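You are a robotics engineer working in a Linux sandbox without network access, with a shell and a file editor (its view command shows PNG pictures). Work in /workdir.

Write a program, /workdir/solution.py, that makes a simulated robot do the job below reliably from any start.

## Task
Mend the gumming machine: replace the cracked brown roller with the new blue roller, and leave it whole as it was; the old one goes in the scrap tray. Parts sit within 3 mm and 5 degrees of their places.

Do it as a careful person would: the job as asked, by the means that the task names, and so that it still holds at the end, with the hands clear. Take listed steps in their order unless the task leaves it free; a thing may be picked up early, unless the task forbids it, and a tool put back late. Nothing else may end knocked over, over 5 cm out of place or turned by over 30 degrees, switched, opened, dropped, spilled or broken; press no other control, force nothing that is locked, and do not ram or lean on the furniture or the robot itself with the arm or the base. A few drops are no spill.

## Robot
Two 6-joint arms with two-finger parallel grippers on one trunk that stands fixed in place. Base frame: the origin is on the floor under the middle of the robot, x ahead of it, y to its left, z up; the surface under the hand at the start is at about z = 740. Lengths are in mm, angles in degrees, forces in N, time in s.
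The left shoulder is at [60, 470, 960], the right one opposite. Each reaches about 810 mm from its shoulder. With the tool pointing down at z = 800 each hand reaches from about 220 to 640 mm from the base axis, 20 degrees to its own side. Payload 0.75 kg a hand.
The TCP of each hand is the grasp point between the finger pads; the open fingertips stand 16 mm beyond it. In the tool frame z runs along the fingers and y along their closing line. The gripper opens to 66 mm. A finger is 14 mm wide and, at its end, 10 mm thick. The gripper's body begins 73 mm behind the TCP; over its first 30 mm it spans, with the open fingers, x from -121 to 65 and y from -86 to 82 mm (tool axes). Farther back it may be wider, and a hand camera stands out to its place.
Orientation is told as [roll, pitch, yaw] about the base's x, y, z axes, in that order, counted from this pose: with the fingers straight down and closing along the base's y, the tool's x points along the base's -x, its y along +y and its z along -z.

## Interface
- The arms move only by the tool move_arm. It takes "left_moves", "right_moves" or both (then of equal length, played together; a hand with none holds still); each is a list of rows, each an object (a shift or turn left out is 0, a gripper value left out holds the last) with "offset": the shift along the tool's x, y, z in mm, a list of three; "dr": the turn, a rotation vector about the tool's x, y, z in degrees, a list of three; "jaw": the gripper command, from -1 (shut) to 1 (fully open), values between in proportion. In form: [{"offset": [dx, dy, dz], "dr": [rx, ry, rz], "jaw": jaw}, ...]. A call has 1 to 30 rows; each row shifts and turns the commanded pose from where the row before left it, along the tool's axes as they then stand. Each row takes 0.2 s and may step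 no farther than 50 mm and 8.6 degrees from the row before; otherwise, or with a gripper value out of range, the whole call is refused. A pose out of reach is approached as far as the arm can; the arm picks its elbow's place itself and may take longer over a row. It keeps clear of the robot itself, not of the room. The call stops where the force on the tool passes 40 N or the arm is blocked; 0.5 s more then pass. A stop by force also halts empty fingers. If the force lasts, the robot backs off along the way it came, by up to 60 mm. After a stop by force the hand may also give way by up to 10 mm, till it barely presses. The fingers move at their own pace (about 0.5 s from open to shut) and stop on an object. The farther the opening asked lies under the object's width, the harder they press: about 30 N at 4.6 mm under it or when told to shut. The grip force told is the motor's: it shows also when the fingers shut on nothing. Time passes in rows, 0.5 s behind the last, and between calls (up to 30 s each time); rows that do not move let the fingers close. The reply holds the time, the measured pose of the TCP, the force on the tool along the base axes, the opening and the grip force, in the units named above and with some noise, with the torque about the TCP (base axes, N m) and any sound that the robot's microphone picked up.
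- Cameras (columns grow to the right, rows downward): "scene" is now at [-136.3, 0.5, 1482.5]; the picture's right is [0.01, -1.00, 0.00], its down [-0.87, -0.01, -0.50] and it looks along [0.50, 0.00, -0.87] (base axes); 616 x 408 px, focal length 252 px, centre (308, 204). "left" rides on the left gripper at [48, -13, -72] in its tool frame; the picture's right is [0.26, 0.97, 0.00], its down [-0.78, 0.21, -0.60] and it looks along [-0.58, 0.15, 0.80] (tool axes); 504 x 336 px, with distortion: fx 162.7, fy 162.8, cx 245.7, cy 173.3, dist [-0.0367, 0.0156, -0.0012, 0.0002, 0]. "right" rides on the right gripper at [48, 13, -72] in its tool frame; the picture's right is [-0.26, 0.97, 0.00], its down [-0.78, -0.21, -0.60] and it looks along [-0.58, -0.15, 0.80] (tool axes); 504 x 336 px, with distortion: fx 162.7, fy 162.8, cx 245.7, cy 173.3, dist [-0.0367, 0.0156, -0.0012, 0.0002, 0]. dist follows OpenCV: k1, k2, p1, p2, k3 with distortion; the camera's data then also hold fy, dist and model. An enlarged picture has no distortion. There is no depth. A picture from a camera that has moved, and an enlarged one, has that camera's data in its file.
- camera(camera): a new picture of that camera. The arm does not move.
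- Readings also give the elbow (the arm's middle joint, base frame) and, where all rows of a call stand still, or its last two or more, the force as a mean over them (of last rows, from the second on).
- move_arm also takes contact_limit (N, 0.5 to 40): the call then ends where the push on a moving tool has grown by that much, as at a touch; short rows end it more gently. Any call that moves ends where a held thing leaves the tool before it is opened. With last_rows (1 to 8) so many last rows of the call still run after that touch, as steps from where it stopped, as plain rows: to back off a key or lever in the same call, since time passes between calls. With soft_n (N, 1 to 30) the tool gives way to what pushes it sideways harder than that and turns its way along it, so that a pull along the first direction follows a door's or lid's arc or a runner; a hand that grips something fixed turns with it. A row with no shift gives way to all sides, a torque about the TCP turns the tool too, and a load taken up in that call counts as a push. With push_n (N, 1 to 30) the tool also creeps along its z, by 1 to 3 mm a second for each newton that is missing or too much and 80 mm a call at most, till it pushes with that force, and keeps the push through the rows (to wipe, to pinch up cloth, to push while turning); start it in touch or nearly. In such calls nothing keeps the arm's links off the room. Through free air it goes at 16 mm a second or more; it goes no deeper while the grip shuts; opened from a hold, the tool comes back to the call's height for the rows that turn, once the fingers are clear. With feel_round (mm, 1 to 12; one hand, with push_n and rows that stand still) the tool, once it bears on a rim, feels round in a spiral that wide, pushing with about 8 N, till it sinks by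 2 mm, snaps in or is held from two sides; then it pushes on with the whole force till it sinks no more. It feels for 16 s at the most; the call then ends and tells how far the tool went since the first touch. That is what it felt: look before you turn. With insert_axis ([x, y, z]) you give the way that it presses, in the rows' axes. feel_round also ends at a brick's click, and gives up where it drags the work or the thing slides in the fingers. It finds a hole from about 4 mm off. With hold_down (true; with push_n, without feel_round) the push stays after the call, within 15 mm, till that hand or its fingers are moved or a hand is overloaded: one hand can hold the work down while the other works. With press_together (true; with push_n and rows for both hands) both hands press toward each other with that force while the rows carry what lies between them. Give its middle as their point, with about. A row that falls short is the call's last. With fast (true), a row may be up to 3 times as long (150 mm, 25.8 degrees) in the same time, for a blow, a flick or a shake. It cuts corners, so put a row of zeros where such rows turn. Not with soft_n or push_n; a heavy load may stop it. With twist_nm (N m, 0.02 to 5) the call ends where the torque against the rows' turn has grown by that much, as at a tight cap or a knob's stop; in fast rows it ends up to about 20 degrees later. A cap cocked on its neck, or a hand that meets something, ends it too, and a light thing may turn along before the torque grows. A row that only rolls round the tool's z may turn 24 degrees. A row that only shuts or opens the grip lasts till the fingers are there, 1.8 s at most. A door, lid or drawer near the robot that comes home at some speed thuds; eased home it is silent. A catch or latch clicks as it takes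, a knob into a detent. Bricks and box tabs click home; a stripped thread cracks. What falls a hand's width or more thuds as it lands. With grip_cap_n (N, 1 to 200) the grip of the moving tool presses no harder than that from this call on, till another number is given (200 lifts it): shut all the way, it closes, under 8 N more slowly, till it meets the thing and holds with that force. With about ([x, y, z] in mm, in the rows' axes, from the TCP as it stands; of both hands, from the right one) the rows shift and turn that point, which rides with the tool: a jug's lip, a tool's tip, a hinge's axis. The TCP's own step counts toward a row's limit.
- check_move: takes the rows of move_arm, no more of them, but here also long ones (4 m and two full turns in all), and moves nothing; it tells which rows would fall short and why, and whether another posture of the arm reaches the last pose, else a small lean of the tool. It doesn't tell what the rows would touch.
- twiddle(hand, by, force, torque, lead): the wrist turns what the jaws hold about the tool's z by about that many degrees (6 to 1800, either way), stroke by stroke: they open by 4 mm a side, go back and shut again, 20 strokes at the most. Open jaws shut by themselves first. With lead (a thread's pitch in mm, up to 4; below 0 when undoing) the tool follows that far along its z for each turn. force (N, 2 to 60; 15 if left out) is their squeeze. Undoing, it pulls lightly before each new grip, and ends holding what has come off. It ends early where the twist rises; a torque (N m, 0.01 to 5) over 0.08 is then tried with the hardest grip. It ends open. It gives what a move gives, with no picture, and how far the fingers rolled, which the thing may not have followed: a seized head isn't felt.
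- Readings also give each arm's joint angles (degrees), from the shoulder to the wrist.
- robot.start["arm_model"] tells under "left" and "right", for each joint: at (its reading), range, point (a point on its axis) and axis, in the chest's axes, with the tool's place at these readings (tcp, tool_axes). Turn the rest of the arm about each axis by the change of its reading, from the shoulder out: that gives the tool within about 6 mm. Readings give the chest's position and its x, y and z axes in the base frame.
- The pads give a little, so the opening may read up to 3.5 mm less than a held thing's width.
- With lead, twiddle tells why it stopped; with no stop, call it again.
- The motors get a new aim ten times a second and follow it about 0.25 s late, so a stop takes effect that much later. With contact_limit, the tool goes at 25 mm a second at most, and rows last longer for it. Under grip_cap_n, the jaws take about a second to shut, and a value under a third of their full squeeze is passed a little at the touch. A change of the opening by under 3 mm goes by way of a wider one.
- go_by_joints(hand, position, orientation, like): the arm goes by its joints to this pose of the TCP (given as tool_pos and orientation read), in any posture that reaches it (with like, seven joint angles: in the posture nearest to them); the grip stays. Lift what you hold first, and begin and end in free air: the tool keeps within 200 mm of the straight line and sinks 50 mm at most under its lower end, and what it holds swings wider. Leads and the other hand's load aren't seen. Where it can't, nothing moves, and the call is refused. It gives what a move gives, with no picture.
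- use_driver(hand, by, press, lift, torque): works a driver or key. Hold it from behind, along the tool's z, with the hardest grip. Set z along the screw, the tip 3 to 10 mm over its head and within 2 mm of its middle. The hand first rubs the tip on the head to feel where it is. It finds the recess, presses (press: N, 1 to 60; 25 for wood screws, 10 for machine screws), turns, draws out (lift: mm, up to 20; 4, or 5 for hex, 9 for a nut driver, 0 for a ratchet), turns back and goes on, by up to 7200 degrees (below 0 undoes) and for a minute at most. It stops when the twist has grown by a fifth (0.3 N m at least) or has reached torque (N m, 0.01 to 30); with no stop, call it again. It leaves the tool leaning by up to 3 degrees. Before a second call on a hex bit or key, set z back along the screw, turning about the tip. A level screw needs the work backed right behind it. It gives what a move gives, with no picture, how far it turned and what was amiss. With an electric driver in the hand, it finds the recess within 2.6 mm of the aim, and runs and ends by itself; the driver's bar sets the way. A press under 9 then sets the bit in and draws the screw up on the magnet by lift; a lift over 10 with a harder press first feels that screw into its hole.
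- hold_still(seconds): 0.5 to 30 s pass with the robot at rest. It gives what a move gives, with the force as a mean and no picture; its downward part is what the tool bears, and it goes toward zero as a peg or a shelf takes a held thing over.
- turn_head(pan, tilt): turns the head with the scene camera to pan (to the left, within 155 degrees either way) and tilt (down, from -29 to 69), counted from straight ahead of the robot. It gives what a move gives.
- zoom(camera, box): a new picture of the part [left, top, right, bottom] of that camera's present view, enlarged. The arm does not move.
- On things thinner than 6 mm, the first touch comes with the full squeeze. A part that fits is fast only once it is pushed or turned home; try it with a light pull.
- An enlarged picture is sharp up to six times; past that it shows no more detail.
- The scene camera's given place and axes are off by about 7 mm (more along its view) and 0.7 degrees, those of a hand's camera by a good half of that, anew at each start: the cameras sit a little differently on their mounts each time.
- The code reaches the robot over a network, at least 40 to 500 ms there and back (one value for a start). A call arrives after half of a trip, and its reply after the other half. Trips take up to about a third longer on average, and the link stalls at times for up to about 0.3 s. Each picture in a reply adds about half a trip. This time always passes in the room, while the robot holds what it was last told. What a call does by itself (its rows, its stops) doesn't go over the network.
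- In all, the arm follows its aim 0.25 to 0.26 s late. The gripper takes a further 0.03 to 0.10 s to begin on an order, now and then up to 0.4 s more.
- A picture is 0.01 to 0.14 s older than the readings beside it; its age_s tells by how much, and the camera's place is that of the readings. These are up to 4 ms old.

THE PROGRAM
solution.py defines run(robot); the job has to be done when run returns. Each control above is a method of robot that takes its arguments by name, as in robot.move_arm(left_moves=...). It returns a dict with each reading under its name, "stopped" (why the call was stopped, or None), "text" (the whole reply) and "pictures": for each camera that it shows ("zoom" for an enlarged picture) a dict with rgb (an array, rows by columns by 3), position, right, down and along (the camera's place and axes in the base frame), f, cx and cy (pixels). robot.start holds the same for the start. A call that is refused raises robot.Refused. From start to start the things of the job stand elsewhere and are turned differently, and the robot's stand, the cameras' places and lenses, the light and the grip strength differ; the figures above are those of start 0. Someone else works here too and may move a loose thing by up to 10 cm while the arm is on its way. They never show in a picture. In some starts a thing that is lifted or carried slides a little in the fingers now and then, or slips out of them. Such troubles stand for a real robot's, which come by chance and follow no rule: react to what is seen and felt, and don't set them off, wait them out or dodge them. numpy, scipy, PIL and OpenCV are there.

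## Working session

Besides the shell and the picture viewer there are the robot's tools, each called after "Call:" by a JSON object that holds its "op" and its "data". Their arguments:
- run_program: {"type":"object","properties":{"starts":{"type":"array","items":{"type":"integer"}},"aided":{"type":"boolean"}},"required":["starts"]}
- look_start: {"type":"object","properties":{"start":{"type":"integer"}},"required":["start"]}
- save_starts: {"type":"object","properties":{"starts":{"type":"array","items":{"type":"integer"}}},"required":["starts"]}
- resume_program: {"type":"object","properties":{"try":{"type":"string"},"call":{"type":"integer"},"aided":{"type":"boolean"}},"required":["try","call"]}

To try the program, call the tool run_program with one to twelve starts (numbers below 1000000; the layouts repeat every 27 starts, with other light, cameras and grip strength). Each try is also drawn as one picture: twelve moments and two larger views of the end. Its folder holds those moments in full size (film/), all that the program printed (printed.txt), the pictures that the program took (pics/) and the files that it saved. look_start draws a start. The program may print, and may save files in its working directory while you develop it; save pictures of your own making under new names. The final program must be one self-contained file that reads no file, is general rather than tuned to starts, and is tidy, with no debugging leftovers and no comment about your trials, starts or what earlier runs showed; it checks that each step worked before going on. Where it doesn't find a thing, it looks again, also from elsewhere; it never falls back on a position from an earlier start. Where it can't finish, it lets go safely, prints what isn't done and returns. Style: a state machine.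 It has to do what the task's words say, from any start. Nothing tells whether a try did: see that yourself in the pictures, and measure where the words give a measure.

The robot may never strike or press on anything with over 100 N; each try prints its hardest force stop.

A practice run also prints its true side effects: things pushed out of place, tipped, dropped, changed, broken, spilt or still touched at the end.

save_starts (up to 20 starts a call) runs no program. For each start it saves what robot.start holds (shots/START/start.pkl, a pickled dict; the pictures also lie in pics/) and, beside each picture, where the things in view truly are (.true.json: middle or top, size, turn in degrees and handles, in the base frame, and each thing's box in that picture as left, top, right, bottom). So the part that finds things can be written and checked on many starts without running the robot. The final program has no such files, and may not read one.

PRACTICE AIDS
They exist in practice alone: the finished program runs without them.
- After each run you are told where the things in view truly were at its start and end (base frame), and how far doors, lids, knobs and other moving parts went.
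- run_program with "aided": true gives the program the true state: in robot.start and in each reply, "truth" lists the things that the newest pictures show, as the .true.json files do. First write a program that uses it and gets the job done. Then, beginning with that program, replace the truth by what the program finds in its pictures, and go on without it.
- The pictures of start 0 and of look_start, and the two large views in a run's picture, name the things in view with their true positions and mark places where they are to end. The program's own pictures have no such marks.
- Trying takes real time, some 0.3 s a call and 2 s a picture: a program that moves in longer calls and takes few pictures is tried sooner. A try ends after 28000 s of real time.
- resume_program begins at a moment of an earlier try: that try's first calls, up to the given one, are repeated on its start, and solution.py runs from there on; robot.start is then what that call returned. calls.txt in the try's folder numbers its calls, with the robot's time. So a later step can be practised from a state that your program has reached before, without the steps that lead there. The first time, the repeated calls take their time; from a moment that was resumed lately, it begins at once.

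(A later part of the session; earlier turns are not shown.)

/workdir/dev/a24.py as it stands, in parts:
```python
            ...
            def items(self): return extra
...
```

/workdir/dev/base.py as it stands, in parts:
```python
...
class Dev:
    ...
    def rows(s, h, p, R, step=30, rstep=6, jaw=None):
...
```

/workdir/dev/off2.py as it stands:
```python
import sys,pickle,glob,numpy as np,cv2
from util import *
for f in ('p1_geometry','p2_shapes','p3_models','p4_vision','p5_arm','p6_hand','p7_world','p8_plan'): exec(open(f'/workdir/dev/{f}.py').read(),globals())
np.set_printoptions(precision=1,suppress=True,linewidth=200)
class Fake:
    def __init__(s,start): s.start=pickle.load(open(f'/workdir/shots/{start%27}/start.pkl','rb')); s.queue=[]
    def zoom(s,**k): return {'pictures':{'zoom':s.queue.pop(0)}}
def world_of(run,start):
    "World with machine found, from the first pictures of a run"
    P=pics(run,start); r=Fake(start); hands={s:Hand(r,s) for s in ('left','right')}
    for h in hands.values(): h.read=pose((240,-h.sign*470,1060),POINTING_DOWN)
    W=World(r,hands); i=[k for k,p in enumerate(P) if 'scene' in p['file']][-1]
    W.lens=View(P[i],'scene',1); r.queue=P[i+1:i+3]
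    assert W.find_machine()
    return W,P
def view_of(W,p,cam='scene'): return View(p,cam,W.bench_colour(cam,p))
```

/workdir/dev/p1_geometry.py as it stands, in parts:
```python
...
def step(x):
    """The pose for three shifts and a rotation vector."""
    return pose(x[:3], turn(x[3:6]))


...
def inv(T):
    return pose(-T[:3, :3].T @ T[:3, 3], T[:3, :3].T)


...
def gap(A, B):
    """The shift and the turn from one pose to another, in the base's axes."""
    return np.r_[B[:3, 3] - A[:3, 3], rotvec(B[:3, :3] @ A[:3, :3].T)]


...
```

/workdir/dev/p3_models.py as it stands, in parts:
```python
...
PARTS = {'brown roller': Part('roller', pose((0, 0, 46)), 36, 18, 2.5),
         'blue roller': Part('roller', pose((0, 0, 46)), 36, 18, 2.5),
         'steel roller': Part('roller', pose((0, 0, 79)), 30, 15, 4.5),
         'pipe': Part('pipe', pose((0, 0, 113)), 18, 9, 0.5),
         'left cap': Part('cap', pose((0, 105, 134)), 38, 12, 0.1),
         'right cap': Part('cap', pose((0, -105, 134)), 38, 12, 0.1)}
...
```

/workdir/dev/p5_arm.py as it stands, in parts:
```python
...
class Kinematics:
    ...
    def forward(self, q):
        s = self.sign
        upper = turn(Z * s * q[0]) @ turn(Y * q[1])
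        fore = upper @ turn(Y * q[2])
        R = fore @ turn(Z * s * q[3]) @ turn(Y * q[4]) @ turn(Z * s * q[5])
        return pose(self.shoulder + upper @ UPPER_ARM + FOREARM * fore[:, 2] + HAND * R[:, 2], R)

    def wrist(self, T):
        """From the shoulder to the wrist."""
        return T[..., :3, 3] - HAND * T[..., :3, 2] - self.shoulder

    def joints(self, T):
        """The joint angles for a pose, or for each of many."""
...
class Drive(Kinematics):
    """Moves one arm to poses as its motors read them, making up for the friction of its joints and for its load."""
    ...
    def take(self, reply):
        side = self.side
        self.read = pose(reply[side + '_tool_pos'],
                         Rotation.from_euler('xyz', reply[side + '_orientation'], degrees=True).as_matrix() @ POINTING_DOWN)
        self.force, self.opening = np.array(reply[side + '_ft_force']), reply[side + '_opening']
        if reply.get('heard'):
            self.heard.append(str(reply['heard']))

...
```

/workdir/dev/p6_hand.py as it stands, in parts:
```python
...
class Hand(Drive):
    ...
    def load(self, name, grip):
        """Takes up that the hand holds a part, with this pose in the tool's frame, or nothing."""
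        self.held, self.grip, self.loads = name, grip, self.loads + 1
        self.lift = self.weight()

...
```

View /workdir/pics/sheet.png

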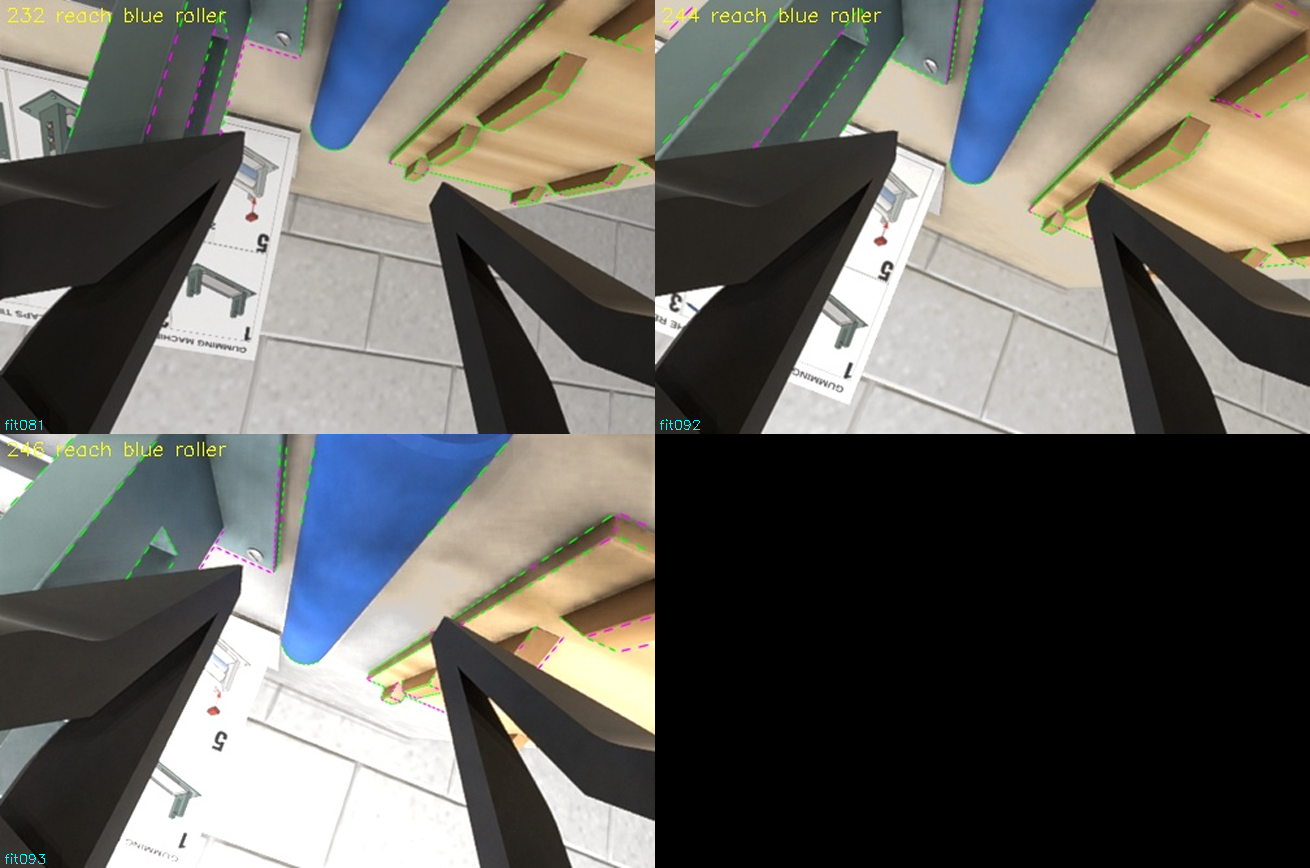

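```bash
cd /workdir/dev; cat > a27.py <<'EOF'
import sys,pickle
exec(open('off2.py').read())
run,s,side,a,b=int(sys.argv[1]),int(sys.argv[2]),sys.argv[3],int(sys.argv[4]),int(sys.argv[5])
L=pickle.load(open(f'/workdir/runs/{run:03d}_start{s}/log.pkl','rb'))['log']
r=Fake(s); H=Drive(r,side); 
class R:
    start=r.start
first=True
np.set_printoptions(precision=2)
for i,(n,kw,rep) in enumerate(L):
    if n=='move_arm' and side+'_moves' in kw:
        for row in kw[side+'_moves']: H.aim=H.aim@step(np.r_[row['offset'],row['dr']])
        H.take(rep)
        if rep['stopped']: H.aim=H.read
        if a<=i+1<=b: print(i+1,'q',H.joints(H.read),'aim-q',H.joints(H.aim)-H.joints(H.read),'reach %.1f %.1f'%(np.linalg.norm(H.wrist(H.read)),np.linalg.norm(H.wrist(H.aim))),'z %.1f'%H.read[2,3],H.force)
EOF
python a27.py 17 2 left 153 176; cd ../runs;  awk '($1>=77 && $1<=88) || ($1>=484 && $1<=490)' 017_start2/log.txt | cut -c1-190 | grep -v pose | head -40; awk '$1>=72 && $1<=77' 017_start2/log.txt | grep fit | cut -c1-190
```

```text
153 q [ 57.44  53.3   53.66 -15.91  46.19 -26.35] aim-q [-0.01 -0.08  1.09 -0.05 -0.82  0.16] reach 564.8 562.7 z 831.1 [-1.3  3.4  1. ]
154 q [ 57.43  53.33  53.8  -15.88  46.15 -26.4 ] aim-q [ 0.02 -0.01  0.81 -0.02 -0.31  0.22] reach 564.5 563.0 z 829.9 [-1.2  1.6  1.8]
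155 q [ 57.43  54.17  53.75 -16.55  45.79 -25.91] aim-q [ 0.01  0.01  0.58 -0.36 -0.7   0.69] reach 564.6 563.5 z 821.7 [-3.6  7.3  1.6]
156 q [ 57.31  54.08  53.59 -16.68  45.69 -25.88] aim-q [ 0.13  0.09  0.73 -0.23 -0.6   0.67] reach 564.9 563.5 z 823.9 [-2.5  2.7  3.6]
157 q [ 57.32  54.12  53.11 -16.42  46.37 -26.24] aim-q [ 0.   -2.16  0.19 -0.77 -0.63  0.85] reach 565.8 565.5 z 825.5 [ 1.4 -2.  -5.9]
158 q [ 57.38  54.    52.48 -16.37  47.2  -26.33] aim-q [-0.05 -2.33  0.06 -0.62 -0.92  0.59] reach 567.0 566.9 z 829.7 [ 3.3 -5.  -7.1]
159 q [ 57.4   54.08  51.73 -16.37  48.1  -26.58] aim-q [-0.02 -2.66  0.1  -0.59 -0.9   0.75] reach 568.4 568.2 z 832.5 [-2.8  3.  -7.9]
160 q [ 57.42  53.93  50.83 -15.98  49.51 -27.08] aim-q [-0.01 -2.69  0.06 -1.02 -1.4   1.  ] reach 570.0 569.9 z 837.8 [-3.8  3.1 -9.3]
161 q [ 57.46  53.85  51.07 -16.22  49.25 -26.95] aim-q [-0.03 -3.6   1.06 -1.01 -1.96  1.21] reach 569.6 567.7 z 837.7 [  8.5 -14.7  -8.2]
162 q [ 57.55  53.85  49.86 -16.25  50.94 -27.16] aim-q [-0.08 -3.36  0.02 -0.73 -1.73  1.14] reach 571.7 571.7 z 843.3 [ -3.9   4.3 -10.3]
163 q [ 57.66  53.42  51.08 -17.04  49.61 -26.42] aim-q [-0.11 -4.13  0.6  -0.71 -1.81  1.03] reach 569.6 568.5 z 842.7 [ 10.5 -19.6  -8.3]
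164 q [ 57.78  53.37  50.2  -17.19  50.9  -26.44] aim-q [-0.1  -3.88 -0.68 -0.71 -1.46  1.12] reach 571.1 572.3 z 847.3 [ -1.7   2.6 -13.1]
165 q [ 57.56  53.35  50.16 -16.27  50.81 -27.05] aim-q [-0.3  -4.88  0.66 -0.29 -2.51 -0.14] reach 571.2 570.1 z 847.3 [ 11.1 -18.9  -9.8]
166 q [ 57.66  53.17  50.76 -16.84  50.17 -26.47] aim-q [-0.1  -5.12  0.02 -1.08 -2.33  1.04] reach 570.2 570.1 z 846.7 [  8.5 -15.5 -11.9]
167 q [ 57.7   53.17  49.29 -17.07  51.87 -27.49] aim-q [-0.05 -4.76 -0.93 -0.84 -1.98  1.62] reach 572.7 574.3 z 854.2 [ -0.6  -0.7 -14.3]
168 q [ 57.79  53.17  49.54 -17.46  51.55 -26.9 ] aim-q [-0.09 -5.6   0.02 -0.67 -2.35  1.46] reach 572.3 572.3 z 853.3 [ 13.4 -22.3 -10.4]
169 q [ 57.49  53.14  49.57 -16.35  51.43 -27.45] aim-q [-0.18 -6.15 -0.   -0.69 -3.15  1.17] reach 572.2 572.2 z 852.7 [  6.3 -12.3 -16. ]
170 q [ 57.55  53.11  49.62 -16.61  51.4  -27.36] aim-q [-0.07 -6.35 -0.7  -0.73 -3.01  1.42] reach 572.2 573.4 z 853.0 [  7.6 -14.1 -17.3]
171 q [ 57.62  53.06  49.17 -16.81  52.04 -27.29] aim-q [ 0.05 -0.97 -0.13 -0.26 -1.15  0.27] reach 573.0 573.2 z 855.8 [-8.3 13.2 -3.6]
172 q [ 57.91  53.09  46.9  -16.44  53.83 -28.12] aim-q [-0.16 -1.05 -0.35 -0.25 -0.48  0.15] reach 576.7 577.3 z 867.8 [-6.9  9.7 -5. ]
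173 q [ 58.15  53.11  46.22 -17.23  55.49 -27.54] aim-q [-0.12 -2.36  0.2  -0.5  -0.36  0.93] reach 577.8 577.5 z 870.4 [ 3.2 -6.4 -5.9]
174 q [ 57.81  52.79  45.77 -16.03  56.07 -28.6 ] aim-q [-0.33 -2.24 -0.24 -0.03 -0.25 -0.2 ] reach 578.5 578.9 z 875.3 [  5.6 -11.2  -6. ]
175 q [ 57.98  52.87  45.38 -16.7   56.97 -27.99] aim-q [-0.19 -2.57 -0.33 -0.48 -0.47  0.65] reach 579.1 579.7 z 876.2 [ 0.6 -1.1 -8.3]
176 q [ 57.58  52.31  44.8  -15.55  57.04 -29.22] aim-q [-0.18 -2.26 -0.47 -0.24 -0.49  0.01] reach 580.0 580.8 z 885.5 [ 1.6 -4.1 -7.7]
77   fit [22] tray sc 0.79 tra0.82/64 x [ 0.2 -0.1 -0.1] err[-0.2 -1.7 -0.4] 0.1s
77   fit [23] rest sc 0.65 res0.66/137 x [-0. -0.  0.]  0.2s
77   fit [24] blue roller sc 0.69 blu0.78/16 x [ 0.   0.4 -0. ] err[-2.2 -1.6  2.3 -0.2] 0.1s
77   fit [25] left cap sc 0.58 lef0.68/11 x [0.1 0.  0. ] err[-0.  -0.7  0.   0. ] 0.1s
77 LAY ('right cap', 'right')
79     nudge [  -2.1 -340.9   19.1] miss [-2.2  3.8 -2.9  0.2  0.6  0.7] F [ 0.   1.1 -3.9] lift 0.1 op 37.1
80     nudge [  -1.8 -340.9   19.3] miss [-1.9  3.8 -2.7  0.2  0.5  0.7] F [ 0.3  0.2 -3.8] lift 0.1 op 37.1
81     nudge [  -0.2 -342.4   20.9] miss [-0.4  2.5 -1.2  0.3  0.2  0.4] F [ 2.   1.  -4.3] lift 0.1 op 37.1
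82     creep [   0.4 -343.4   17.7] miss [ 0.4  1.5 -0.3  0.1  0.1 -0. ] F [-2.2  0.4  2.2] lift 0.1 op 37.1
83     creep [   0.3 -343.6   15.1] miss [ 0.4  1.3  0.4  0.   0.1 -0.2] F [-3.1 -0.6  2.2] lift 0.3 op 37.1
84     creep [   0.6 -343.9   12.4] miss [ 0.6  1.   0.3 -0.   0.1 -0.2] F [-3.7 -0.1  3.2] lift 0.3 op 37.1
85     creep [   1.1 -343.9   12.5] miss [ 1.3  0.9  3.1 -0.2  0.1 -0.2] F [-5.7 -1.7  6.7] lift 0.2 op 37.1
86     creep [   1.3 -343.9   12.5] miss [ 1.5  0.9  3.  -0.2  0.1 -0.2] F [-2.3  0.5  9.8] lift -0.9 op 37.1
86 RELEASE ('right cap', 'right')
484     creep [  0.    0.5 144.3] miss [ 0.4  0.1 -0.6 -0.5  0.4 -0.1] F [-1.7 -1.2 -3.2] lift 2.0 op 16.5
485 CARRY ('pipe', 'right')
488   fit [173] pipe sc 0.72 pip0.83/53 mac0.67/41 res0.66/39 blu0.82/16 x [-0.8 -0.2  0.5 -0.3 -0.2 -0.4  0.1  0.1  0.6 -0.3 -0.1  0.1] err[-3.2 -1.   1.7 -0.4] 0.8s
489   fit [174] tray sc 0.69 tra0.71/52 x [-0.2  0.4  0.1] err[ 0.6 -1.  -0.1] 0.1s
489   fit [175] rest sc 0.67 res0.68/159 x [-0.  0.  0.] err[ -0.3  -0.4 -10.   -0.7] 0.2s
489   fit [176] brown roller sc 0.21 bro0.23/15 x [ 0.  -0.4  0.1] err[-1.6 -1.1 -0.  -0.4] 0.1s
489   fit [177] left cap sc 0.58 lef0.68/11 x [ 0. -0.  0.] err[ 0.  -0.7  0.   0. ] 0.1s
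489   fit [178] right cap sc 0.49 rig0.56/13 x [-0.  0.  0.] err[-1.  -1.1 -0.  -0.1] 0.1s
489 SURVEY 
76   fit [21] right cap sc 0.59 rig0.65/20 mac0.62/64 bro0.42/11 ste0.42/14 tra0.70/68 res0.35/18 x [-0.4 -1.8 -0.2  0.2  0.   0.   0.1  0.3  0.1 -0.3  0.  -0. ] err[-1.8 -7.8  2.1  0.5] 1.0
77   fit [22] tray sc 0.79 tra0.82/64 x [ 0.2 -0.1 -0.1] err[-0.2 -1.7 -0.4] 0.1s
77   fit [23] rest sc 0.65 res0.66/137 x [-0. -0.  0.]  0.2s
77   fit [24] blue roller sc 0.69 blu0.78/16 x [ 0.   0.4 -0. ] err[-2.2 -1.6  2.3 -0.2] 0.1s
77   fit [25] left cap sc 0.58 lef0.68/11 x [0.1 0.  0. ] err[-0.  -0.7  0.   0. ] 0.1s
```

```bash
cd /workdir/dev; cat > a28.py <<'EOF'
import sys,pickle
exec(open('off2.py').read())
def data(run,s,side):
    L=pickle.load(open(f'/workdir/runs/{run:03d}_start{s}/log.pkl','rb'))['log']
    H=Drive(Fake(s),side); out=[]
    for i,(n,kw,rep) in enumerate(L):
        if n=='move_arm' and side+'_moves' in kw:
            for row in kw[side+'_moves']: H.aim=H.aim@step(np.r_[row['offset'],row['dr']])
            H.take(rep)
            if rep['stopped']: H.aim=H.read; continue
            q=H.joints(H.read); J=np.array([gap(H.read,H.forward(q+d)) for d in np.eye(6)*0.01]).T*100
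            J[:3]*=180/np.pi/1000
            tau=J.T@np.r_[H.force,rep[side+'_moment']]
            out.append(np.r_[i+1,q,H.joints(H.aim)-q,tau])
    return np.array(out)
np.set_printoptions(precision=2)
if __name__=='__main__':
  for run,s in ((17,2),(17,12)):
    for side in ('left','right'):
        D=data(run,s,side); e=np.radians(D[:,7:13]); tau=D[:,13:19]
        res=[]
        for j in range(6):
            A=np.c_[e[:,j],np.ones(len(e))]; c=np.linalg.lstsq(A,-tau[:,j],rcond=None)[0]; res.append((c[0],c[1],np.std(A@c+tau[:,j]),np.std(tau[:,j])))
        print(s,side,len(D)); print(np.array(res).T)
  D=data(17,2,'left')
  for r in D[(D[:,0]>150)&(D[:,0]<175)]: print(int(r[0]),r[7:13],-r[13:19])
EOF
python a28.py
```

```text
2 left 227
[[ 20.94  96.22 100.07  10.1   -7.53   5.9 ]
 [ -0.1    0.26  -1.46   0.02  -0.29   0.  ]
 [  0.53   1.79   1.78   0.22   1.26   0.11]
 [  0.54   2.76   2.1    0.24   1.26   0.12]]
2 right 344
[[24.18 89.7  71.08  4.15  8.44  5.49]
 [-0.02  0.68 -0.86  0.01 -0.05 -0.02]
 [ 0.31  1.14  1.29  0.13  0.92  0.06]
 [ 0.33  1.75  1.46  0.14  0.92  0.07]]
12 left 247
[[16.98 58.37 39.78  6.73 -0.24  2.75]
 [-0.01  0.41 -0.45 -0.02  0.03 -0.02]
 [ 0.46  1.49  1.51  0.19  1.12  0.08]
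 [ 0.47  1.75  1.62  0.2   1.12  0.09]]
12 right 218
[[19.09 71.46 35.39  4.62  5.84  5.09]
 [-0.02  0.74 -0.67 -0.    0.18 -0.  ]
 [ 0.38  1.77  1.5   0.14  1.    0.06]
 [ 0.39  2.22  1.64  0.15  1.    0.07]]
151 [-0.17  0.18  0.66 -0.09 -0.73  0.17] [-0.23  0.42 -0.31 -0.11 -0.48 -0.05]
152 [-0.1   0.43 -0.44 -0.13 -0.18 -0.03] [ 0.15 -1.08 -2.87 -0.2  -2.1  -0.05]
153 [-0.01 -0.08  1.09 -0.05 -0.82  0.16] [ 0.68  0.27 -0.48  0.1  -0.52 -0.06]
154 [ 0.02 -0.01  0.81 -0.02 -0.31  0.22] [ 0.    1.    0.24  0.04 -0.12 -0.03]
155 [ 0.01  0.01  0.58 -0.36 -0.7   0.69] [ 0.87 -0.14 -1.62  0.05 -1.39  0.03]
156 [ 0.13  0.09  0.73 -0.23 -0.6   0.67] [-0.27  1.58  0.11  0.07 -0.6   0.09]
157 [ 0.   -2.16  0.19 -0.77 -0.63  0.85] [-0.03 -3.66 -1.71 -0.24 -0.18 -0.01]
158 [-0.05 -2.33  0.06 -0.62 -0.92  0.59] [-0.19 -3.96 -1.22 -0.19  0.38  0.02]
159 [-0.02 -2.66  0.1  -0.59 -0.9   0.75] [-0.36 -5.59 -3.91 -0.41 -1.24  0.04]
160 [-0.01 -2.69  0.06 -1.02 -1.4   1.  ] [-0.82 -6.71 -4.73 -0.62 -1.58  0.03]
161 [-0.03 -3.6   1.06 -1.01 -1.96  1.21] [-1.09 -3.68  0.78 -0.19  1.98  0.03]
162 [-0.08 -3.36  0.02 -0.73 -1.73  1.14] [-0.71 -7.47 -5.35 -0.44 -1.79  0.34]
163 [-0.11 -4.13  0.6  -0.71 -1.81  1.03] [-2.06 -3.15  2.05 -0.34  3.04  0.08]
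164 [-0.1  -3.88 -0.68 -0.71 -1.46  1.12] [-0.26 -9.04 -5.83 -0.48 -1.6   0.37]
165 [-0.3  -4.88  0.66 -0.29 -2.51 -0.14] [-1.35 -4.33  1.26 -0.24  2.75  0.02]
166 [-0.1  -5.12  0.02 -1.08 -2.33  1.04] [-1.75 -5.92 -0.31 -0.5   2.18  0.2 ]
167 [-0.05 -4.76 -0.93 -0.84 -1.98  1.62] [-1.09 -9.76 -5.78 -0.56 -1.32  0.57]
168 [-0.09 -5.6   0.02 -0.67 -2.35  1.46] [-1.94 -4.58  1.73 -0.13  3.42  0.47]
169 [-0.18 -6.15 -0.   -0.69 -3.15  1.17] [-1.69 -9.62 -3.39 -0.51  0.67  0.41]
170 [-0.07 -6.35 -0.7  -0.73 -3.01  1.42] [ -1.78 -10.09  -3.21  -0.61   1.13   0.41]
171 [ 0.05 -0.97 -0.13 -0.26 -1.15  0.27] [ 0.54 -3.98 -5.06 -0.23 -3.02  0.19]
172 [-0.16 -1.05 -0.35 -0.25 -0.48  0.15] [ 0.06 -4.35 -4.55 -0.43 -2.47  0.01]
173 [-0.12 -2.36  0.2  -0.5  -0.36  0.93] [-0.92 -3.16 -0.59 -0.32  0.95  0.09]
174 [-0.33 -2.24 -0.24 -0.03 -0.25 -0.2 ] [-1.31 -3.    0.32 -0.35  1.67 -0.02]
```

```bash
cd /workdir/dev; cat > a29.py <<'EOF'
exec(open('a28.py').read().split("if __name__")[0])
from scipy.optimize import least_squares
def fitG(run,s,side,lo=0,hi=1e9,show=False):
    D=data(run,s,side); D=D[(D[:,0]>lo)&(D[:,0]<hi)]; K=Kinematics(side)
    aims=np.array([K.forward(r[1:7]+r[7:13]) for r in D]); a0=Drive(Fake(s),side).read; tau=-D[:,13:19]
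    def res(x,full=False):
        G=a0@step(x)@inv(a0); e=np.radians(K.joints(G@aims)-D[:,1:7]); out=[];cs=[]
        for j in range(6):
            A=np.c_[e[:,j],np.ones(len(e))]; c=np.linalg.lstsq(A,tau[:,j],rcond=None)[0]; out.append((A@c-tau[:,j])/tau[:,j].std()); cs.append(c)
        return (np.array(out),np.array(cs),e) if full else np.concatenate(out)
    r=least_squares(res,np.zeros(6),loss='soft_l1',f_scale=0.3); o,c,e=res(r.x,True)
    print(s,side,len(D),'G',r.x,'K',c[:,0].round(0),'c',c[:,1],'rel',o.std(1))
    return D,e,tau
if __name__=='__main__':
    fitG(17,12,'left',233); fitG(17,12,'left',0,233); fitG(17,12,'right'); fitG(17,2,'left'); fitG(17,2,'right')
    L=pickle.load(open('/workdir/runs/017_start2/log.pkl','rb'))['log']
    print([ (k,v) for k,v in L[160][2].items() if k!='truth'])
EOF
python a29.py
```

```text
12 left 177 G [ 7.71 -5.73 -9.73  0.88 -0.62  1.41] K [34. 85. 75. 13. 15.  7.] c [-0.75  1.84  0.14 -0.07  0.05 -0.01] rel [0.95 0.83 0.87 0.92 1.   0.81]
12 left 70 G [ 14.67 -14.08 -14.74   1.45  -1.28   2.21] K [ 12.  51.  39.  -4. -21.   7.] c [-0.61  1.28  0.72  0.    0.11 -0.06] rel [0.99 0.86 0.91 0.99 0.99 0.71]
12 right 218 G [21.4  31.03 -9.09 -1.04 -1.16 -4.82] K [27. 89. 50.  2. 22.  7.] c [-2.33  1.42  0.71 -0.    0.12 -0.01] rel [0.95 0.76 0.88 1.   0.99 0.77]
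2 left 227 G [-6.95  4.21 -9.42  1.16 -0.83 -0.94] K [ 48.  95. 135.  23. -20.  12.] c [ 0.74  1.17  0.76 -0.05 -0.33  0.02] rel [0.97 0.66 0.74 0.8  0.99 0.69]
2 right 344 G [-3.3  -0.28 -7.19 -1.02 -0.92  0.33] K [ 33.  94. 117.  -0.  -8.   7.] c [ 0.19  1.44  0.93 -0.01 -0.16 -0.01] rel [0.91 0.65 0.73 1.   1.   0.77]
[('stopped', None), ('time', 259.2), ('left_tool_pos', [448.4, -60.1, 837.7]), ('left_orientation', [26.1, -14.1, -95.5]), ('left_ft_force', [8.5, -14.7, -8.2]), ('left_moment', [0.37, 0.12, 0.11]), ('left_opening', 29.1), ('left_grasp_force', 32.9), ('left_joint angles', [57.5, 53.9, 0.0, 51.0, -16.2, 49.3, -27.0]), ('left_elbow', [208.1, 235.2, 1090.7]), ('right_tool_pos', [236.7, -478.2, 1057.4]), ('right_orientation', [-9.4, 0.7, 1.4]), ('right_ft_force', [0.8, 1.1, -0.1]), ('right_moment', [-0.01, -0.04, -0.05]), ('right_opening', 37.8), ('right_grasp_force', 0.2), ('right_joint angles', [7.8, -34.2, 0.0, 121.8, -9.3, 94.2, 5.8]), ('right_elbow', [-57.9, -489.4, 1241.2]), ("left joints allow a turn about the tool's z of", [150.0, -200.0]), ('chest position', [0.1, 0.0, 960.2]), ('chest axes', [[1.0, 0.0, 0.0], [0.0, 1.0, -0.0001], [0.0, 0.0001, 1.0]]), ('head pan, tilt', [-0.1, 50.0])]
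```

```bash
cd /workdir/dev; cat > a30.py <<'EOF'
import sys,pickle
exec(open('off2.py').read())
from scipy.optimize import least_squares
np.set_printoptions(precision=2)
def data(run,s,side):
    L=pickle.load(open(f'/workdir/runs/{run:03d}_start{s}/log.pkl','rb'))['log']
    H=Drive(Fake(s),side); out=[]
    for i,(n,kw,rep) in enumerate(L):
        if n=='move_arm' and side+'_moves' in kw:
            for row in kw[side+'_moves']: H.aim=H.aim@step(np.r_[row['offset'],row['dr']])
            H.take(rep)
            if rep['stopped']: H.aim=H.read; continue
            q=H.joints(H.read); J=np.array([gap(H.read,H.forward(q+d)) for d in np.eye(6)*0.01]).T*100
            J[:3]*=180/np.pi/1000
            out.append(dict(i=i+1,q=q,aim=H.aim,read=H.read,J=J,F=H.force,M=np.array(rep[side+'_moment']),op=H.opening,gf=rep[side+'_grasp_force']))
    return out
def test(run,s,side,lo=0,hi=1e9):
    D=[d for d in data(run,s,side) if lo<d['i']<hi]; Kn=Kinematics(side); a0=D[0]['read']
    aims=np.array([d['aim'] for d in D]); q=np.array([d['q'] for d in D]); J=np.array([d['J'] for d in D]); F=np.array([d['F'] for d in D]); M=np.array([d['M'] for d in D])
    for tag in ('pinv','j3','full'):
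        if tag=='pinv': P=np.linalg.pinv(J[:,:3].transpose(0,2,1))
        if tag=='j3': P=np.concatenate([np.linalg.inv(J[:,:3,:3].transpose(0,2,1)),np.zeros((len(J),3,3))],2)
        if tag=='full': P=np.linalg.inv(J.transpose(0,2,1))[:,:3]
        def res(x,full=False):
            e=np.radians(Kn.joints(a0@step(x)@inv(a0)@aims)-q)
            A=np.concatenate([-P*e[:,None],P],2).reshape(-1,12); c=np.linalg.lstsq(A,F.ravel(),rcond=None)[0]
            return c if full else A@c-F.ravel()
        r=least_squares(res,np.zeros(6),loss='soft_l1'); c=res(r.x,True)
        print(s,side,tag,'G',r.x,'K',c[:6].round(),'rms %.2f of %.2f'%(r.fun.std(),F.std()))
if __name__=='__main__':
    test(17,12,'left',233); test(17,2,'left'); test(17,2,'right')
EOF
python a30.py
```

```text
12 left pinv G [ 0.55 -0.9  -0.28  0.18  0.23  0.36] K [       38.       136.       119.        34.       162. -53308337.] rms 2.88 of 3.94
12 left j3 G [ 8.34 -2.14  4.83  0.08 -0.45  2.9 ] K [-1. 95. 23. -0.  0. -0.] rms 3.13 of 3.94
12 left full G [28.93 -0.5  11.68 -0.63  2.16  3.39] K [  -6.   86.   35.  -19. -101.    8.] rms 2.77 of 3.94
2 left pinv G [-0.34 -0.28 -0.17  0.76 -0.74  0.01] K [ 4.10e+01  1.36e+02  1.61e+02 -1.90e+01  8.90e+01 -1.97e+08] rms 3.38 of 5.17
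2 left j3 G [-1.56 -2.34  4.82  0.21  1.08  0.03] K [ 2. 75. 54.  0. -0.  0.] rms 3.70 of 5.17
2 left full G [-4.06 -6.59  8.54 -1.4   2.16  0.93] K [ -5.  69.  43. -15. -75.   8.] rms 3.47 of 5.17
2 right pinv G [-2.21  0.79  1.07  0.01 -0.35  0.11] K [      28.      130.      208.       -1.      183. -4068300.] rms 2.13 of 3.50
2 right j3 G [ -1.   -16.7   -4.33  -0.85  -2.8    4.92] K [16. 86. 55. -0. -0.  0.] rms 2.44 of 3.50
2 right full G [-4.67  4.25  1.76  0.98 -0.65 -0.99] K [  -4.   64.   58.   99. -103.    3.] rms 2.40 of 3.50
```

```bash
cd /workdir/dev; cat > a31.py <<'EOF'
exec(open('a30.py').read().split("def test")[0])
np.set_printoptions(precision=2,linewidth=200)
def test(run,s,side,lo=0,hi=1e9):
    D=[d for d in data(run,s,side) if lo<d['i']<hi]; Kn=Kinematics(side); a0=D[0]['read']
    aims=np.array([d['aim'] for d in D]); q=np.array([d['q'] for d in D]); J=np.array([d['J'] for d in D]); F=np.array([d['F'] for d in D]); M=np.array([d['M'] for d in D])
    def play(v,w):
        st=np.zeros(6); out=[st]
        for dq in np.diff(v,axis=0): st=np.clip(st+dq/w,-1,1); out.append(st)
        return np.array(out)
    qa=Kn.joints(aims); e=np.radians(qa-q)
    for tag,P in (('pinv',np.linalg.pinv(J[:,:3].transpose(0,2,1))),('full',np.linalg.inv(J.transpose(0,2,1))[:,:3]),('dls',np.linalg.solve(J@J.transpose(0,2,1)+np.eye(6)*0.003,J)[:,:3])):
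      for nm,v in (('q',q),('aim',qa)):
        for w in (0.05,0.3):
            S=play(v,w); A=np.concatenate([-P*e[:,None],-P*S[:,None],P],2)[:,:,[0,1,2,3,4,6,7,8,9,10,12,13,14,15,16]].reshape(-1,15); c=np.linalg.lstsq(A,F.ravel(),rcond=None)[0]
            print(s,side,tag,nm,w,'K',c[:5].round(),'f',c[5:10],'rms %.2f of %.2f'%((A@c-F.ravel()).std(),F.std()))
test(17,12,'left',233); test(17,2,'left')
EOF
python a31.py
```

```text
12 left pinv q 0.05 K [ 31. 140.  81.  10. 125.] f [ 0.01 -0.07  0.74 -0.3  -0.46] rms 2.59 of 3.94
12 left pinv q 0.3 K [ 35. 142.  90.  19. 133.] f [-0.02 -0.17  0.59 -0.34 -0.38] rms 2.73 of 3.94
12 left pinv aim 0.05 K [ 45. 140.  97.  18. 146.] f [-0.05  0.02  0.54 -0.17 -0.42] rms 2.75 of 3.94
12 left pinv aim 0.3 K [ 44. 130.  80.  12. 131.] f [-0.09  0.19  0.66 -0.33 -0.41] rms 2.74 of 3.94
12 left full q 0.05 K [ -2.  66.  16.  -6. -54.] f [0.07 0.17 0.21 0.07 0.4 ] rms 2.55 of 3.94
12 left full q 0.3 K [ -2.  66.  17.  -7. -57.] f [0.04 0.19 0.18 0.07 0.42] rms 2.67 of 3.94
12 left full aim 0.05 K [ -2.  66.  18.  -8. -72.] f [0.07 0.14 0.16 0.07 0.31] rms 2.77 of 3.94
12 left full aim 0.3 K [ -2.  61.  15.  -7. -64.] f [0.16 0.29 0.23 0.05 0.32] rms 2.66 of 3.94
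12 left dls q 0.05 K [ -1.  81.  14. -10. -46.] f [0.06 0.21 0.4  0.12 0.5 ] rms 2.58 of 3.94
12 left dls q 0.3 K [ -1.  82.  16. -10. -49.] f [0.04 0.21 0.37 0.11 0.49] rms 2.71 of 3.94
12 left dls aim 0.05 K [ -1.  78.  18. -12. -63.] f [0.06 0.27 0.28 0.1  0.41] rms 2.82 of 3.94
12 left dls aim 0.3 K [ -2.  70.  13. -10. -55.] f [0.16 0.49 0.4  0.07 0.41] rms 2.69 of 3.94
2 left pinv q 0.05 K [ 69. 151. 100. 138. 115.] f [-0.2  -0.14  0.88 -0.18 -0.54] rms 3.09 of 5.17
2 left pinv q 0.3 K [ 42. 149.  92. 156. 105.] f [-0.15  0.04  0.9  -0.12 -0.5 ] rms 3.23 of 5.17
2 left pinv aim 0.05 K [ 41. 141.  97.  64. 114.] f [-0.03  0.09  1.02 -0.31 -0.13] rms 3.23 of 5.17
2 left pinv aim 0.3 K [ 72. 135.  60. 112. 103.] f [-0.17  0.26  1.7  -0.38 -0.13] rms 3.02 of 5.17
2 left full q 0.05 K [  7.  68.  33. -75. -75.] f [-0.08  0.13  0.2   0.29  0.58] rms 2.83 of 5.17
2 left full q 0.3 K [  9.  69.  31. -63. -71.] f [-0.12  0.26  0.2   0.11  0.67] rms 2.91 of 5.17
2 left full aim 0.05 K [  2.  62.  27. -51. -74.] f [-0.05  0.19  0.25  0.4   0.19] rms 3.19 of 5.17
2 left full aim 0.3 K [  7.  62.  18. -66. -75.] f [0.04 0.3  0.41 0.37 0.33] rms 2.89 of 5.17
2 left dls q 0.05 K [   7.   79.   38. -101.  -67.] f [-0.13  0.29  0.4   0.2   0.66] rms 2.97 of 5.17
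2 left dls q 0.3 K [  8.  81.  36. -87. -63.] f [-0.22  0.45  0.4  -0.05  0.74] rms 3.03 of 5.17
2 left dls aim 0.05 K [  6.  73.  35. -77. -70.] f [-0.05  0.44  0.43  0.43  0.19] rms 3.19 of 5.17
2 left dls aim 0.3 K [  8.  72.  20. -96. -70.] f [-0.08  0.57  0.7   0.39  0.36] rms 2.89 of 5.17
```

```bash
cd /workdir/dev; cat > a32.py <<'EOF'
exec(open('a30.py').read().split("def test")[0])
import re
np.set_printoptions(precision=2,linewidth=200)
def states(run,s):
    out=[]
    for l in open(f'/workdir/runs/{run:03d}_start{s}/log.txt'):
        m=re.match(r"(\d+) ([A-Z_]+) (\('([a-z ]+)', '(\w+)'\))?",l)
        if m and m[2] not in('HEARD','STOP','SETBACK'): out.append((int(m[1]),m[2],m[4]))
    return out
def test(run,s,side):
    D=data(run,s,side); st=states(run,s); Kn=Kinematics(side); rows=[]
    for a,d in zip(D,D[1:]):
        S=[x for x in st if x[0]<d['i']][-1]
        if S[1] not in('REACH','CARRY','ALIGN','SURVEY','CALIBRATE'): continue
        w=PARTS[S[2]].weight if S[1] in('CARRY','ALIGN') else 0
        if S[1]=='SURVEY' and d['gf']>10: continue
        dq=d['q']-a['q']; rows.append((Kn.joints(d['aim'])-d['q'],dq,w,d['J'][2],d['q'],d['F']))
    e,dq,w,lev,q,F=map(np.array,zip(*rows))
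    print(s,side,len(e),'Fz/w %.2f'%np.polyfit(w,F[:,2],1)[0])
    for j in range(6):
        k=np.abs(dq[:,j])>0.25; sg=np.sign(dq[k,j]); wl=(w*lev[:,j])[k]
        A=np.c_[sg,np.ones(k.sum()),wl,sg*np.abs(wl),lev[k,j]-lev[:,j].mean(),sg*np.abs(lev[k,j]-lev[:,j].mean())*0]
        c=np.linalg.lstsq(A,e[k,j],rcond=None)[0]; print('  j',j,k.sum(),'band %.2f off %.2f  K %.0f  loadfric %.2f lev %.2f'%(c[0],c[1],57.3/c[2],c[3]/c[2],c[4]),'rms %.2f'%(A@c-e[k,j]).std())
for s in (2,12):
    for side in('left','right'): test(17,s,side)
EOF
python a32.py
```

```text
2 left 61 Fz/w -0.61
  j 0 22 band -0.08 off 0.32  K -0  loadfric -1.02 lev 44152637888.51 rms 0.44
  j 1 28 band 0.72 off -0.53  K 130  loadfric 0.86 lev 2.98 rms 0.25
  j 2 43 band 0.26 off 0.10  K -619  loadfric -0.57 lev -3.58 rms 0.68
  j 3 33 band 0.20 off -0.50  K 26  loadfric -0.21 lev -4.20 rms 0.39
  j 4 47 band 0.29 off -0.24  K 31  loadfric -0.71 lev 2.96 rms 0.39
  j 5 37 band 0.37 off 0.40  K -0  loadfric 0.16 lev 77321670731.41 rms 0.39
2 right 92 Fz/w -0.84
  j 0 35 band 0.07 off 0.26  K 0  loadfric -0.27 lev -87778681932.08 rms 0.30
  j 1 58 band 0.73 off -0.48  K 221  loadfric 0.28 lev 3.51 rms 0.26
  j 2 73 band 0.37 off 0.19  K -102  loadfric -0.11 lev -9.15 rms 0.69
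  j 3 60 band 0.15 off -0.18  K -158  loadfric 6.04 lev 17.99 rms 0.25
  j 4 73 band 0.17 off -0.27  K 42  loadfric -4.39 lev 17.40 rms 0.43
  j 5 66 band 0.40 off 0.08  K -0  loadfric 22.10 lev -41203932138.02 rms 0.29
12 left 90 Fz/w -1.52
  j 0 31 band -0.01 off 0.33  K -0  loadfric -1.46 lev 185290656146.69 rms 0.62
  j 1 47 band 0.82 off -0.77  K 215  loadfric -0.04 lev 3.93 rms 0.50
  j 2 67 band 0.20 off 0.57  K 76  loadfric 0.19 lev -5.24 rms 1.01
  j 3 51 band 0.18 off -0.26  K 30  loadfric 0.54 lev 2.75 rms 0.47
  j 4 71 band 0.17 off -0.66  K -22  loadfric 0.19 lev 11.07 rms 0.57
  j 5 57 band 0.57 off 0.23  K -0  loadfric 1.56 lev 57464054283.03 rms 0.63
12 right 55 Fz/w -0.50
  j 0 19 band 0.02 off 0.27  K 0  loadfric 5.16 lev -231221797327.25 rms 0.34
  j 1 34 band 1.18 off -1.04  K 36972  loadfric -105.29 lev 6.90 rms 0.64
  j 2 41 band 0.13 off 0.79  K -89  loadfric -0.08 lev 17.07 rms 1.11
  j 3 38 band 0.26 off -0.13  K 17  loadfric 0.27 lev 1.30 rms 0.43
  j 4 39 band 0.26 off -0.27  K 7  loadfric -0.37 lev -10.65 rms 0.61
  j 5 43 band 0.48 off 0.29  K -0  loadfric -0.62 lev 51570017157.40 rms 0.38
```

```bash
cd /workdir/dev; cat > a33.py <<'EOF'
exec(open('a32.py').read().split("def test")[0])
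run,s,side,lo,hi=int(sys.argv[1]),int(sys.argv[2]),sys.argv[3],int(sys.argv[4]),int(sys.argv[5])
D=data(run,s,side); st=states(run,s); Kn=Kinematics(side)
np.set_printoptions(precision=1,linewidth=200,formatter={'float':lambda x:'%5.1f'%x})
for a,d in zip(D,D[1:]):
    if lo<=d['i']<=hi:
        S=[x for x in st if x[0]<d['i']][-1]
        print(d['i'],S[1][:3],d['q'][1:3].round().astype(int),'dq',np.clip(d['q']-a['q'],-9,9),'e',Kn.joints(d['aim'])-d['q'],d['F'])
EOF
python a33.py 17 12 left 236 312
```

```text
Traceback (most recent call last):
  File "/workdir/dev/a33.py", line 1, in <module>
    exec(open('a32.py').read().split("def test")[0])
    ~~~~^^^^^^^^^^^^^^^^^^^^^^^^^^^^^^^^^^^^^^^^^^^^
  File "<string>", line 1
    exec(open('a30.py').read().split("
                                     ^
SyntaxError: unterminated string literal (detected at line 1)
```

```bash
cd /workdir/dev; python - <<'EOF'
a=open('a30.py').read().split("def test")[0]; b=open('a32.py').read().split("\n",1)[1].split("def test")[0]
open('armdata.py','w').write(a+b)
s=open('a33.py').read().split("\n",1)[1]; open('a33.py','w').write("exec(open('armdata.py').read())\n"+s)
EOF
python a33.py 17 12 left 236 312
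```

```text
236 REC [ 26 103] dq [ -0.0  -4.5  -0.8   5.4   2.0  -7.8] e [ -0.2  -1.0  -0.3  -0.1  -0.1   0.2] [  0.2  -0.2  -3.1]
238 SUR [-36 122] dq [ -9.0  -9.0   9.0   9.0   9.0  -9.0] e [  1.0  -0.3  -0.1  -0.8  -0.3   0.9] [ -0.8  -0.2  -2.8]
241 REA [ 14 107] dq [  9.0   9.0  -9.0  -9.0  -9.0   9.0] e [ -0.1   0.8  -0.8  -0.4  -0.6   0.3] [ -3.5   4.7   0.6]
242 REA [ 25 111] dq [ -0.7   9.0   3.8  -9.0  -9.0   9.0] e [ -0.1   0.6   0.5  -1.1   0.1   1.5] [  0.3  -1.1   2.9]
243 REA [ 25 111] dq [ -0.0  -0.6  -0.0   1.0   0.4  -0.6] e [ -0.0  -0.8   0.2  -0.9   0.2   0.8] [  1.3  -3.0  -4.6]
245 REA [ 31 110] dq [  0.7   6.4  -1.2  -9.0  -0.7   9.0] e [  0.6   1.0  -0.4  -1.7   0.2   2.3] [ -2.4   3.4   2.4]
248 GRA [ 31 110] dq [  0.0   0.1  -0.2  -0.6   0.2   0.7] e [  0.5   0.8  -0.2  -1.2   0.0   1.6] [ -2.6   2.8   3.6]
249 GRA [ 36 108] dq [  0.4   4.3  -1.7  -4.1  -0.4   5.0] e [  0.6   0.7  -0.1  -1.8   0.1   2.1] [ -3.2   4.1   2.6]
250 GRA [ 36 108] dq [  0.3   0.1  -0.1   0.6   0.6  -0.1] e [  0.5   0.3   0.1  -1.6   0.1   1.9] [ -2.8   3.6   1.4]
251 GRA [ 36 108] dq [  0.1   0.7   0.0  -1.6  -0.2   1.6] e [  0.3   0.6  -0.0  -1.6  -0.3   1.6] [ -3.4   5.3   5.1]
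252 GRA [ 37 108] dq [  0.0   0.1  -0.2  -0.1  -0.3   0.1] e [  0.3   0.6   0.1  -1.4   0.0   1.5] [ -2.9   2.6   4.9]
253 LIF [ 36 108] dq [  0.4  -0.3  -0.4   3.5   0.3  -3.2] e [ -0.0  -1.8  -0.0  -2.4  -0.1   1.8] [  0.2   0.6  -8.7]
254 LIF [ 36 107] dq [  0.2  -0.5  -0.2   1.3   1.2  -1.1] e [  0.2  -1.6  -0.3  -2.1   0.2   1.5] [  1.1   1.0  -8.5]
255 LIF [ 35 107] dq [ -0.0  -0.7   0.0   0.8  -0.0  -1.3] e [ -0.2  -1.4  -0.5  -0.3   0.3   0.0] [  0.3  -2.0  -8.8]
256 LIF [ 17 103] dq [ -0.0  -9.0  -4.6   9.0   9.0  -9.0] e [  0.1  -1.8  -0.7  -0.4   0.2   0.1] [  0.9  -0.7  -8.4]
257 CAR [40 62] dq [ -8.8   9.0  -9.0   9.0   9.0   9.0] e [ -0.2  -0.3  -0.1  -0.2   0.3   0.9] [ -7.9   7.0  -3.1]
258 CAR [47 69] dq [ -0.1   7.0   6.2   1.5  -9.0   5.5] e [ -0.2  -0.2   0.8  -0.4  -0.3   0.8] [ -0.7  -1.2  -1.0]
261 LAY [52 68] dq [ -0.1   5.0  -0.2   0.2  -4.3   2.0] e [ -0.2   0.2  -0.6  -0.5   0.2   0.8] [ -5.7   5.9  -1.4]
262 LAY [52 68] dq [  0.0   0.3  -0.2   0.0  -0.3   0.1] e [ -0.0  -0.0   0.0  -0.6  -0.1   0.5] [ -4.2   3.4  -0.3]
263 LAY [52 68] dq [  0.0   0.2   0.0  -0.0  -0.5   0.1] e [ -0.0   0.2  -0.2  -0.6   0.3   0.5] [ -0.7  -0.9  -1.1]
264 LAY [53 68] dq [ -0.0   0.2   0.0   0.0  -0.3   0.1] e [  0.0   0.3  -0.1  -0.6   0.4   0.5] [ -0.3  -2.6  -1.4]
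265 LAY [53 68] dq [ -0.0   0.2  -0.1  -0.0  -0.1   0.0] e [ -0.0   0.3  -0.1  -0.6   0.2   0.6] [ -0.3  -0.5   0.4]
266 LAY [53 68] dq [  0.0  -0.0   0.1  -0.1  -0.1   0.2] e [ -0.1   0.6  -0.2  -0.5   0.2   0.4] [ -3.6   1.3   3.8]
267 LAY [53 68] dq [  0.0   0.1  -0.0  -0.1   0.0  -0.0] e [ -0.1   0.7   0.0  -0.4  -0.0  -0.1] [ -4.6   3.5   4.5]
268 LAY [53 68] dq [  0.0   0.1  -0.1  -0.0   0.1  -0.0] e [ -0.1   0.8   0.2  -0.4  -0.2   0.3] [ -4.1   3.6   5.9]
269 LAY [53 68] dq [  0.0   0.0   0.0   0.0  -0.0   0.0] e [ -0.0   1.0   0.1  -0.4  -0.1   0.2] [ -5.1   2.4   7.9]
270 REL [53 68] dq [  0.0   0.1   0.0   0.0   0.2   0.0] e [  0.1  -0.7   0.3  -0.6  -0.1   0.4] [ -3.4   1.7  -3.0]
271 REL [53 68] dq [ -0.0   0.1  -0.1  -0.1   0.2  -0.0] e [  0.1  -0.7   0.4  -0.5  -0.3   0.5] [  0.9  -1.5  -1.2]
272 REL [49 68] dq [ -0.0  -4.1   0.3  -0.2   3.6  -1.6] e [  0.1  -1.5   0.8  -0.3  -0.1   0.1] [  6.1  -5.2  -2.6]
273 SUR [-37 122] dq [ -9.0  -9.0   9.0   9.0   1.7  -9.0] e [  0.8  -0.1  -0.6  -0.8   0.2   0.7] [ -0.1  -0.8  -2.4]
276 REA [25 83] dq [  9.0   9.0  -9.0  -9.0  -6.4   9.0] e [  0.2   0.5  -0.6  -0.2   0.3   0.5] [ -5.7   4.2   0.0]
277 REA [33 89] dq [ -0.1   7.1   5.7  -0.5  -9.0   3.4] e [ -0.3   0.2   0.8  -0.5  -0.5   1.0] [  0.3  -0.9   2.7]
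278 REA [32 89] dq [ -0.1  -0.4   0.2  -0.2  -0.1   0.6] e [ -0.3  -1.1   0.2  -0.3  -0.2   0.5] [  2.4  -1.6  -3.3]
280 REA [36 91] dq [ -0.3   3.9   1.7  -0.2  -5.7   1.4] e [ -0.4   0.2   0.9  -0.3  -0.7   0.9] [  0.8  -0.2   2.4]
283 GRA [36 91] dq [ -0.1   0.1   0.2   0.2  -0.4   0.5] e [ -0.4   0.1   0.7  -0.5  -0.3   0.4] [  1.8  -1.0   1.7]
284 GRA [39 92] dq [ -0.2   2.5   0.7  -0.6  -3.4   1.0] e [ -0.3   0.4   0.5  -0.3  -0.3   0.6] [  0.2  -0.6   2.5]
285 GRA [39 92] dq [ -0.0   0.5   0.0  -0.1  -1.0   0.1] e [ -0.2   0.4   0.3  -0.2  -0.0   0.5] [  1.2  -1.2   2.1]
286 GRA [39 92] dq [ -0.0   0.0  -0.0   0.1   0.1   0.0] e [ -0.2   0.3   0.3  -0.3  -0.1   0.5] [ -1.8   2.4   3.1]
287 LIF [39 92] dq [  0.0  -0.5   0.0   0.0   0.8  -0.0] e [ -0.2  -1.7   0.1  -0.5  -0.1   0.1] [  3.6  -1.3  -8.4]
288 LIF [38 92] dq [  0.0  -0.7  -0.1  -0.0   0.2   0.0] e [ -0.2  -1.6   0.2  -0.4   0.1  -0.0] [  4.2  -3.2  -7.7]
289 LIF [38 92] dq [ -0.0  -0.4   0.1   0.2   0.1  -0.1] e [ -0.2  -1.5  -0.0  -0.3   0.3  -0.1] [  6.4  -4.7  -8.4]
290 LIF [24 84] dq [ -0.3  -9.0  -8.0   1.9   9.0  -6.7] e [  0.1  -1.6  -0.5  -0.5   0.2  -0.0] [  0.0  -1.0  -9.1]
291 CAR [35 67] dq [  9.0   9.0  -9.0   2.1  -9.0  -9.0] e [  0.3  -0.2  -0.9  -0.0  -0.5  -0.2] [ -6.2   7.5  -4.2]
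292 CAR [54 33] dq [ -0.7   9.0  -9.0   9.0   9.0  -9.0] e [ -0.2  -1.0   0.7   0.2  -1.2  -0.4] [ -2.3   3.8  -3.7]
293 CAR [53 39] dq [ -0.0  -0.5   6.2   0.5  -5.4  -1.1] e [ -0.3  -2.6   0.5   0.2  -1.0  -0.1] [ 11.1 -14.1  -4.5]
296 ALI [53 41] dq [  0.0   0.4   1.9   0.0  -3.1  -0.1] e [ -0.2  -1.1   1.7   0.4  -1.8  -0.2] [ -0.3  -0.9  -0.7]
297 ALI [53 42] dq [ -0.0   0.0   1.1   0.3  -1.0  -0.2] e [ -0.1  -1.4   0.6   0.4  -0.8  -0.3] [  2.7  -3.6  -3.3]
298 ALI [53 42] dq [  0.0   0.0  -0.3   0.2   0.1   0.0] e [ -0.1  -1.4   0.1   0.4  -0.6  -0.4] [  5.1  -7.3  -2.8]
299 ALI [53 42] dq [ -0.0  -0.2   0.7   0.7  -0.3  -0.7] e [ -0.1  -1.2  -0.3  -0.2  -0.4   0.2] [  4.5  -5.5  -2.8]
300 ALI [53 42] dq [  0.0  -0.0  -0.1  -0.6   0.4   0.3] e [ -0.1  -1.3  -0.1   0.1  -0.7   0.5] [ -2.8   2.3  -4.5]
301 ALI [53 43] dq [  0.0   0.2   0.3   0.0  -0.6  -0.1] e [ -0.1  -1.5  -0.5   0.3  -0.3   0.5] [  4.1  -4.1  -3.5]
302 ALI [53 43] dq [  0.0  -0.0  -0.0  -0.0   0.0   0.0] e [ -0.1  -1.3  -0.8   0.1   0.0   0.7] [  2.9  -3.5  -4.8]
305 ALI [53 42] dq [  0.0  -0.2  -0.4  -0.5   0.6   0.9] e [  0.4  -0.9  -0.8   0.1  -0.3   0.3] [ -1.6   2.9  -4.5]
306 ALI [53 42] dq [  0.0   0.0  -0.4   0.4   0.2  -0.3] e [  0.2  -1.4  -0.5   0.3  -0.8  -0.5] [ -4.2   5.7  -5.7]
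309 INS [53 43] dq [ -0.0   0.0   1.4   0.2  -1.5  -0.5] e [  0.3  -1.8   0.8   0.1  -1.2  -0.2] [  5.6  -7.5  -3.0]
310 INS [54 43] dq [  0.0   0.2   0.1  -0.0  -0.4  -0.1] e [  0.2  -0.6   0.3   0.2  -1.2  -0.1] [ -3.1   4.0  -2.4]
311 INS [54 45] dq [ -0.0   0.1   1.5   0.1  -1.6  -0.1] e [  0.2  -1.2   0.6   0.1  -0.7  -0.0] [  5.5  -5.9  -1.8]
312 INS [54 45] dq [  0.0   0.3  -0.0  -0.0  -0.4   0.1] e [  0.2  -0.6   0.4   0.2  -1.1  -0.2] [ -3.3   4.3  -1.5]
```

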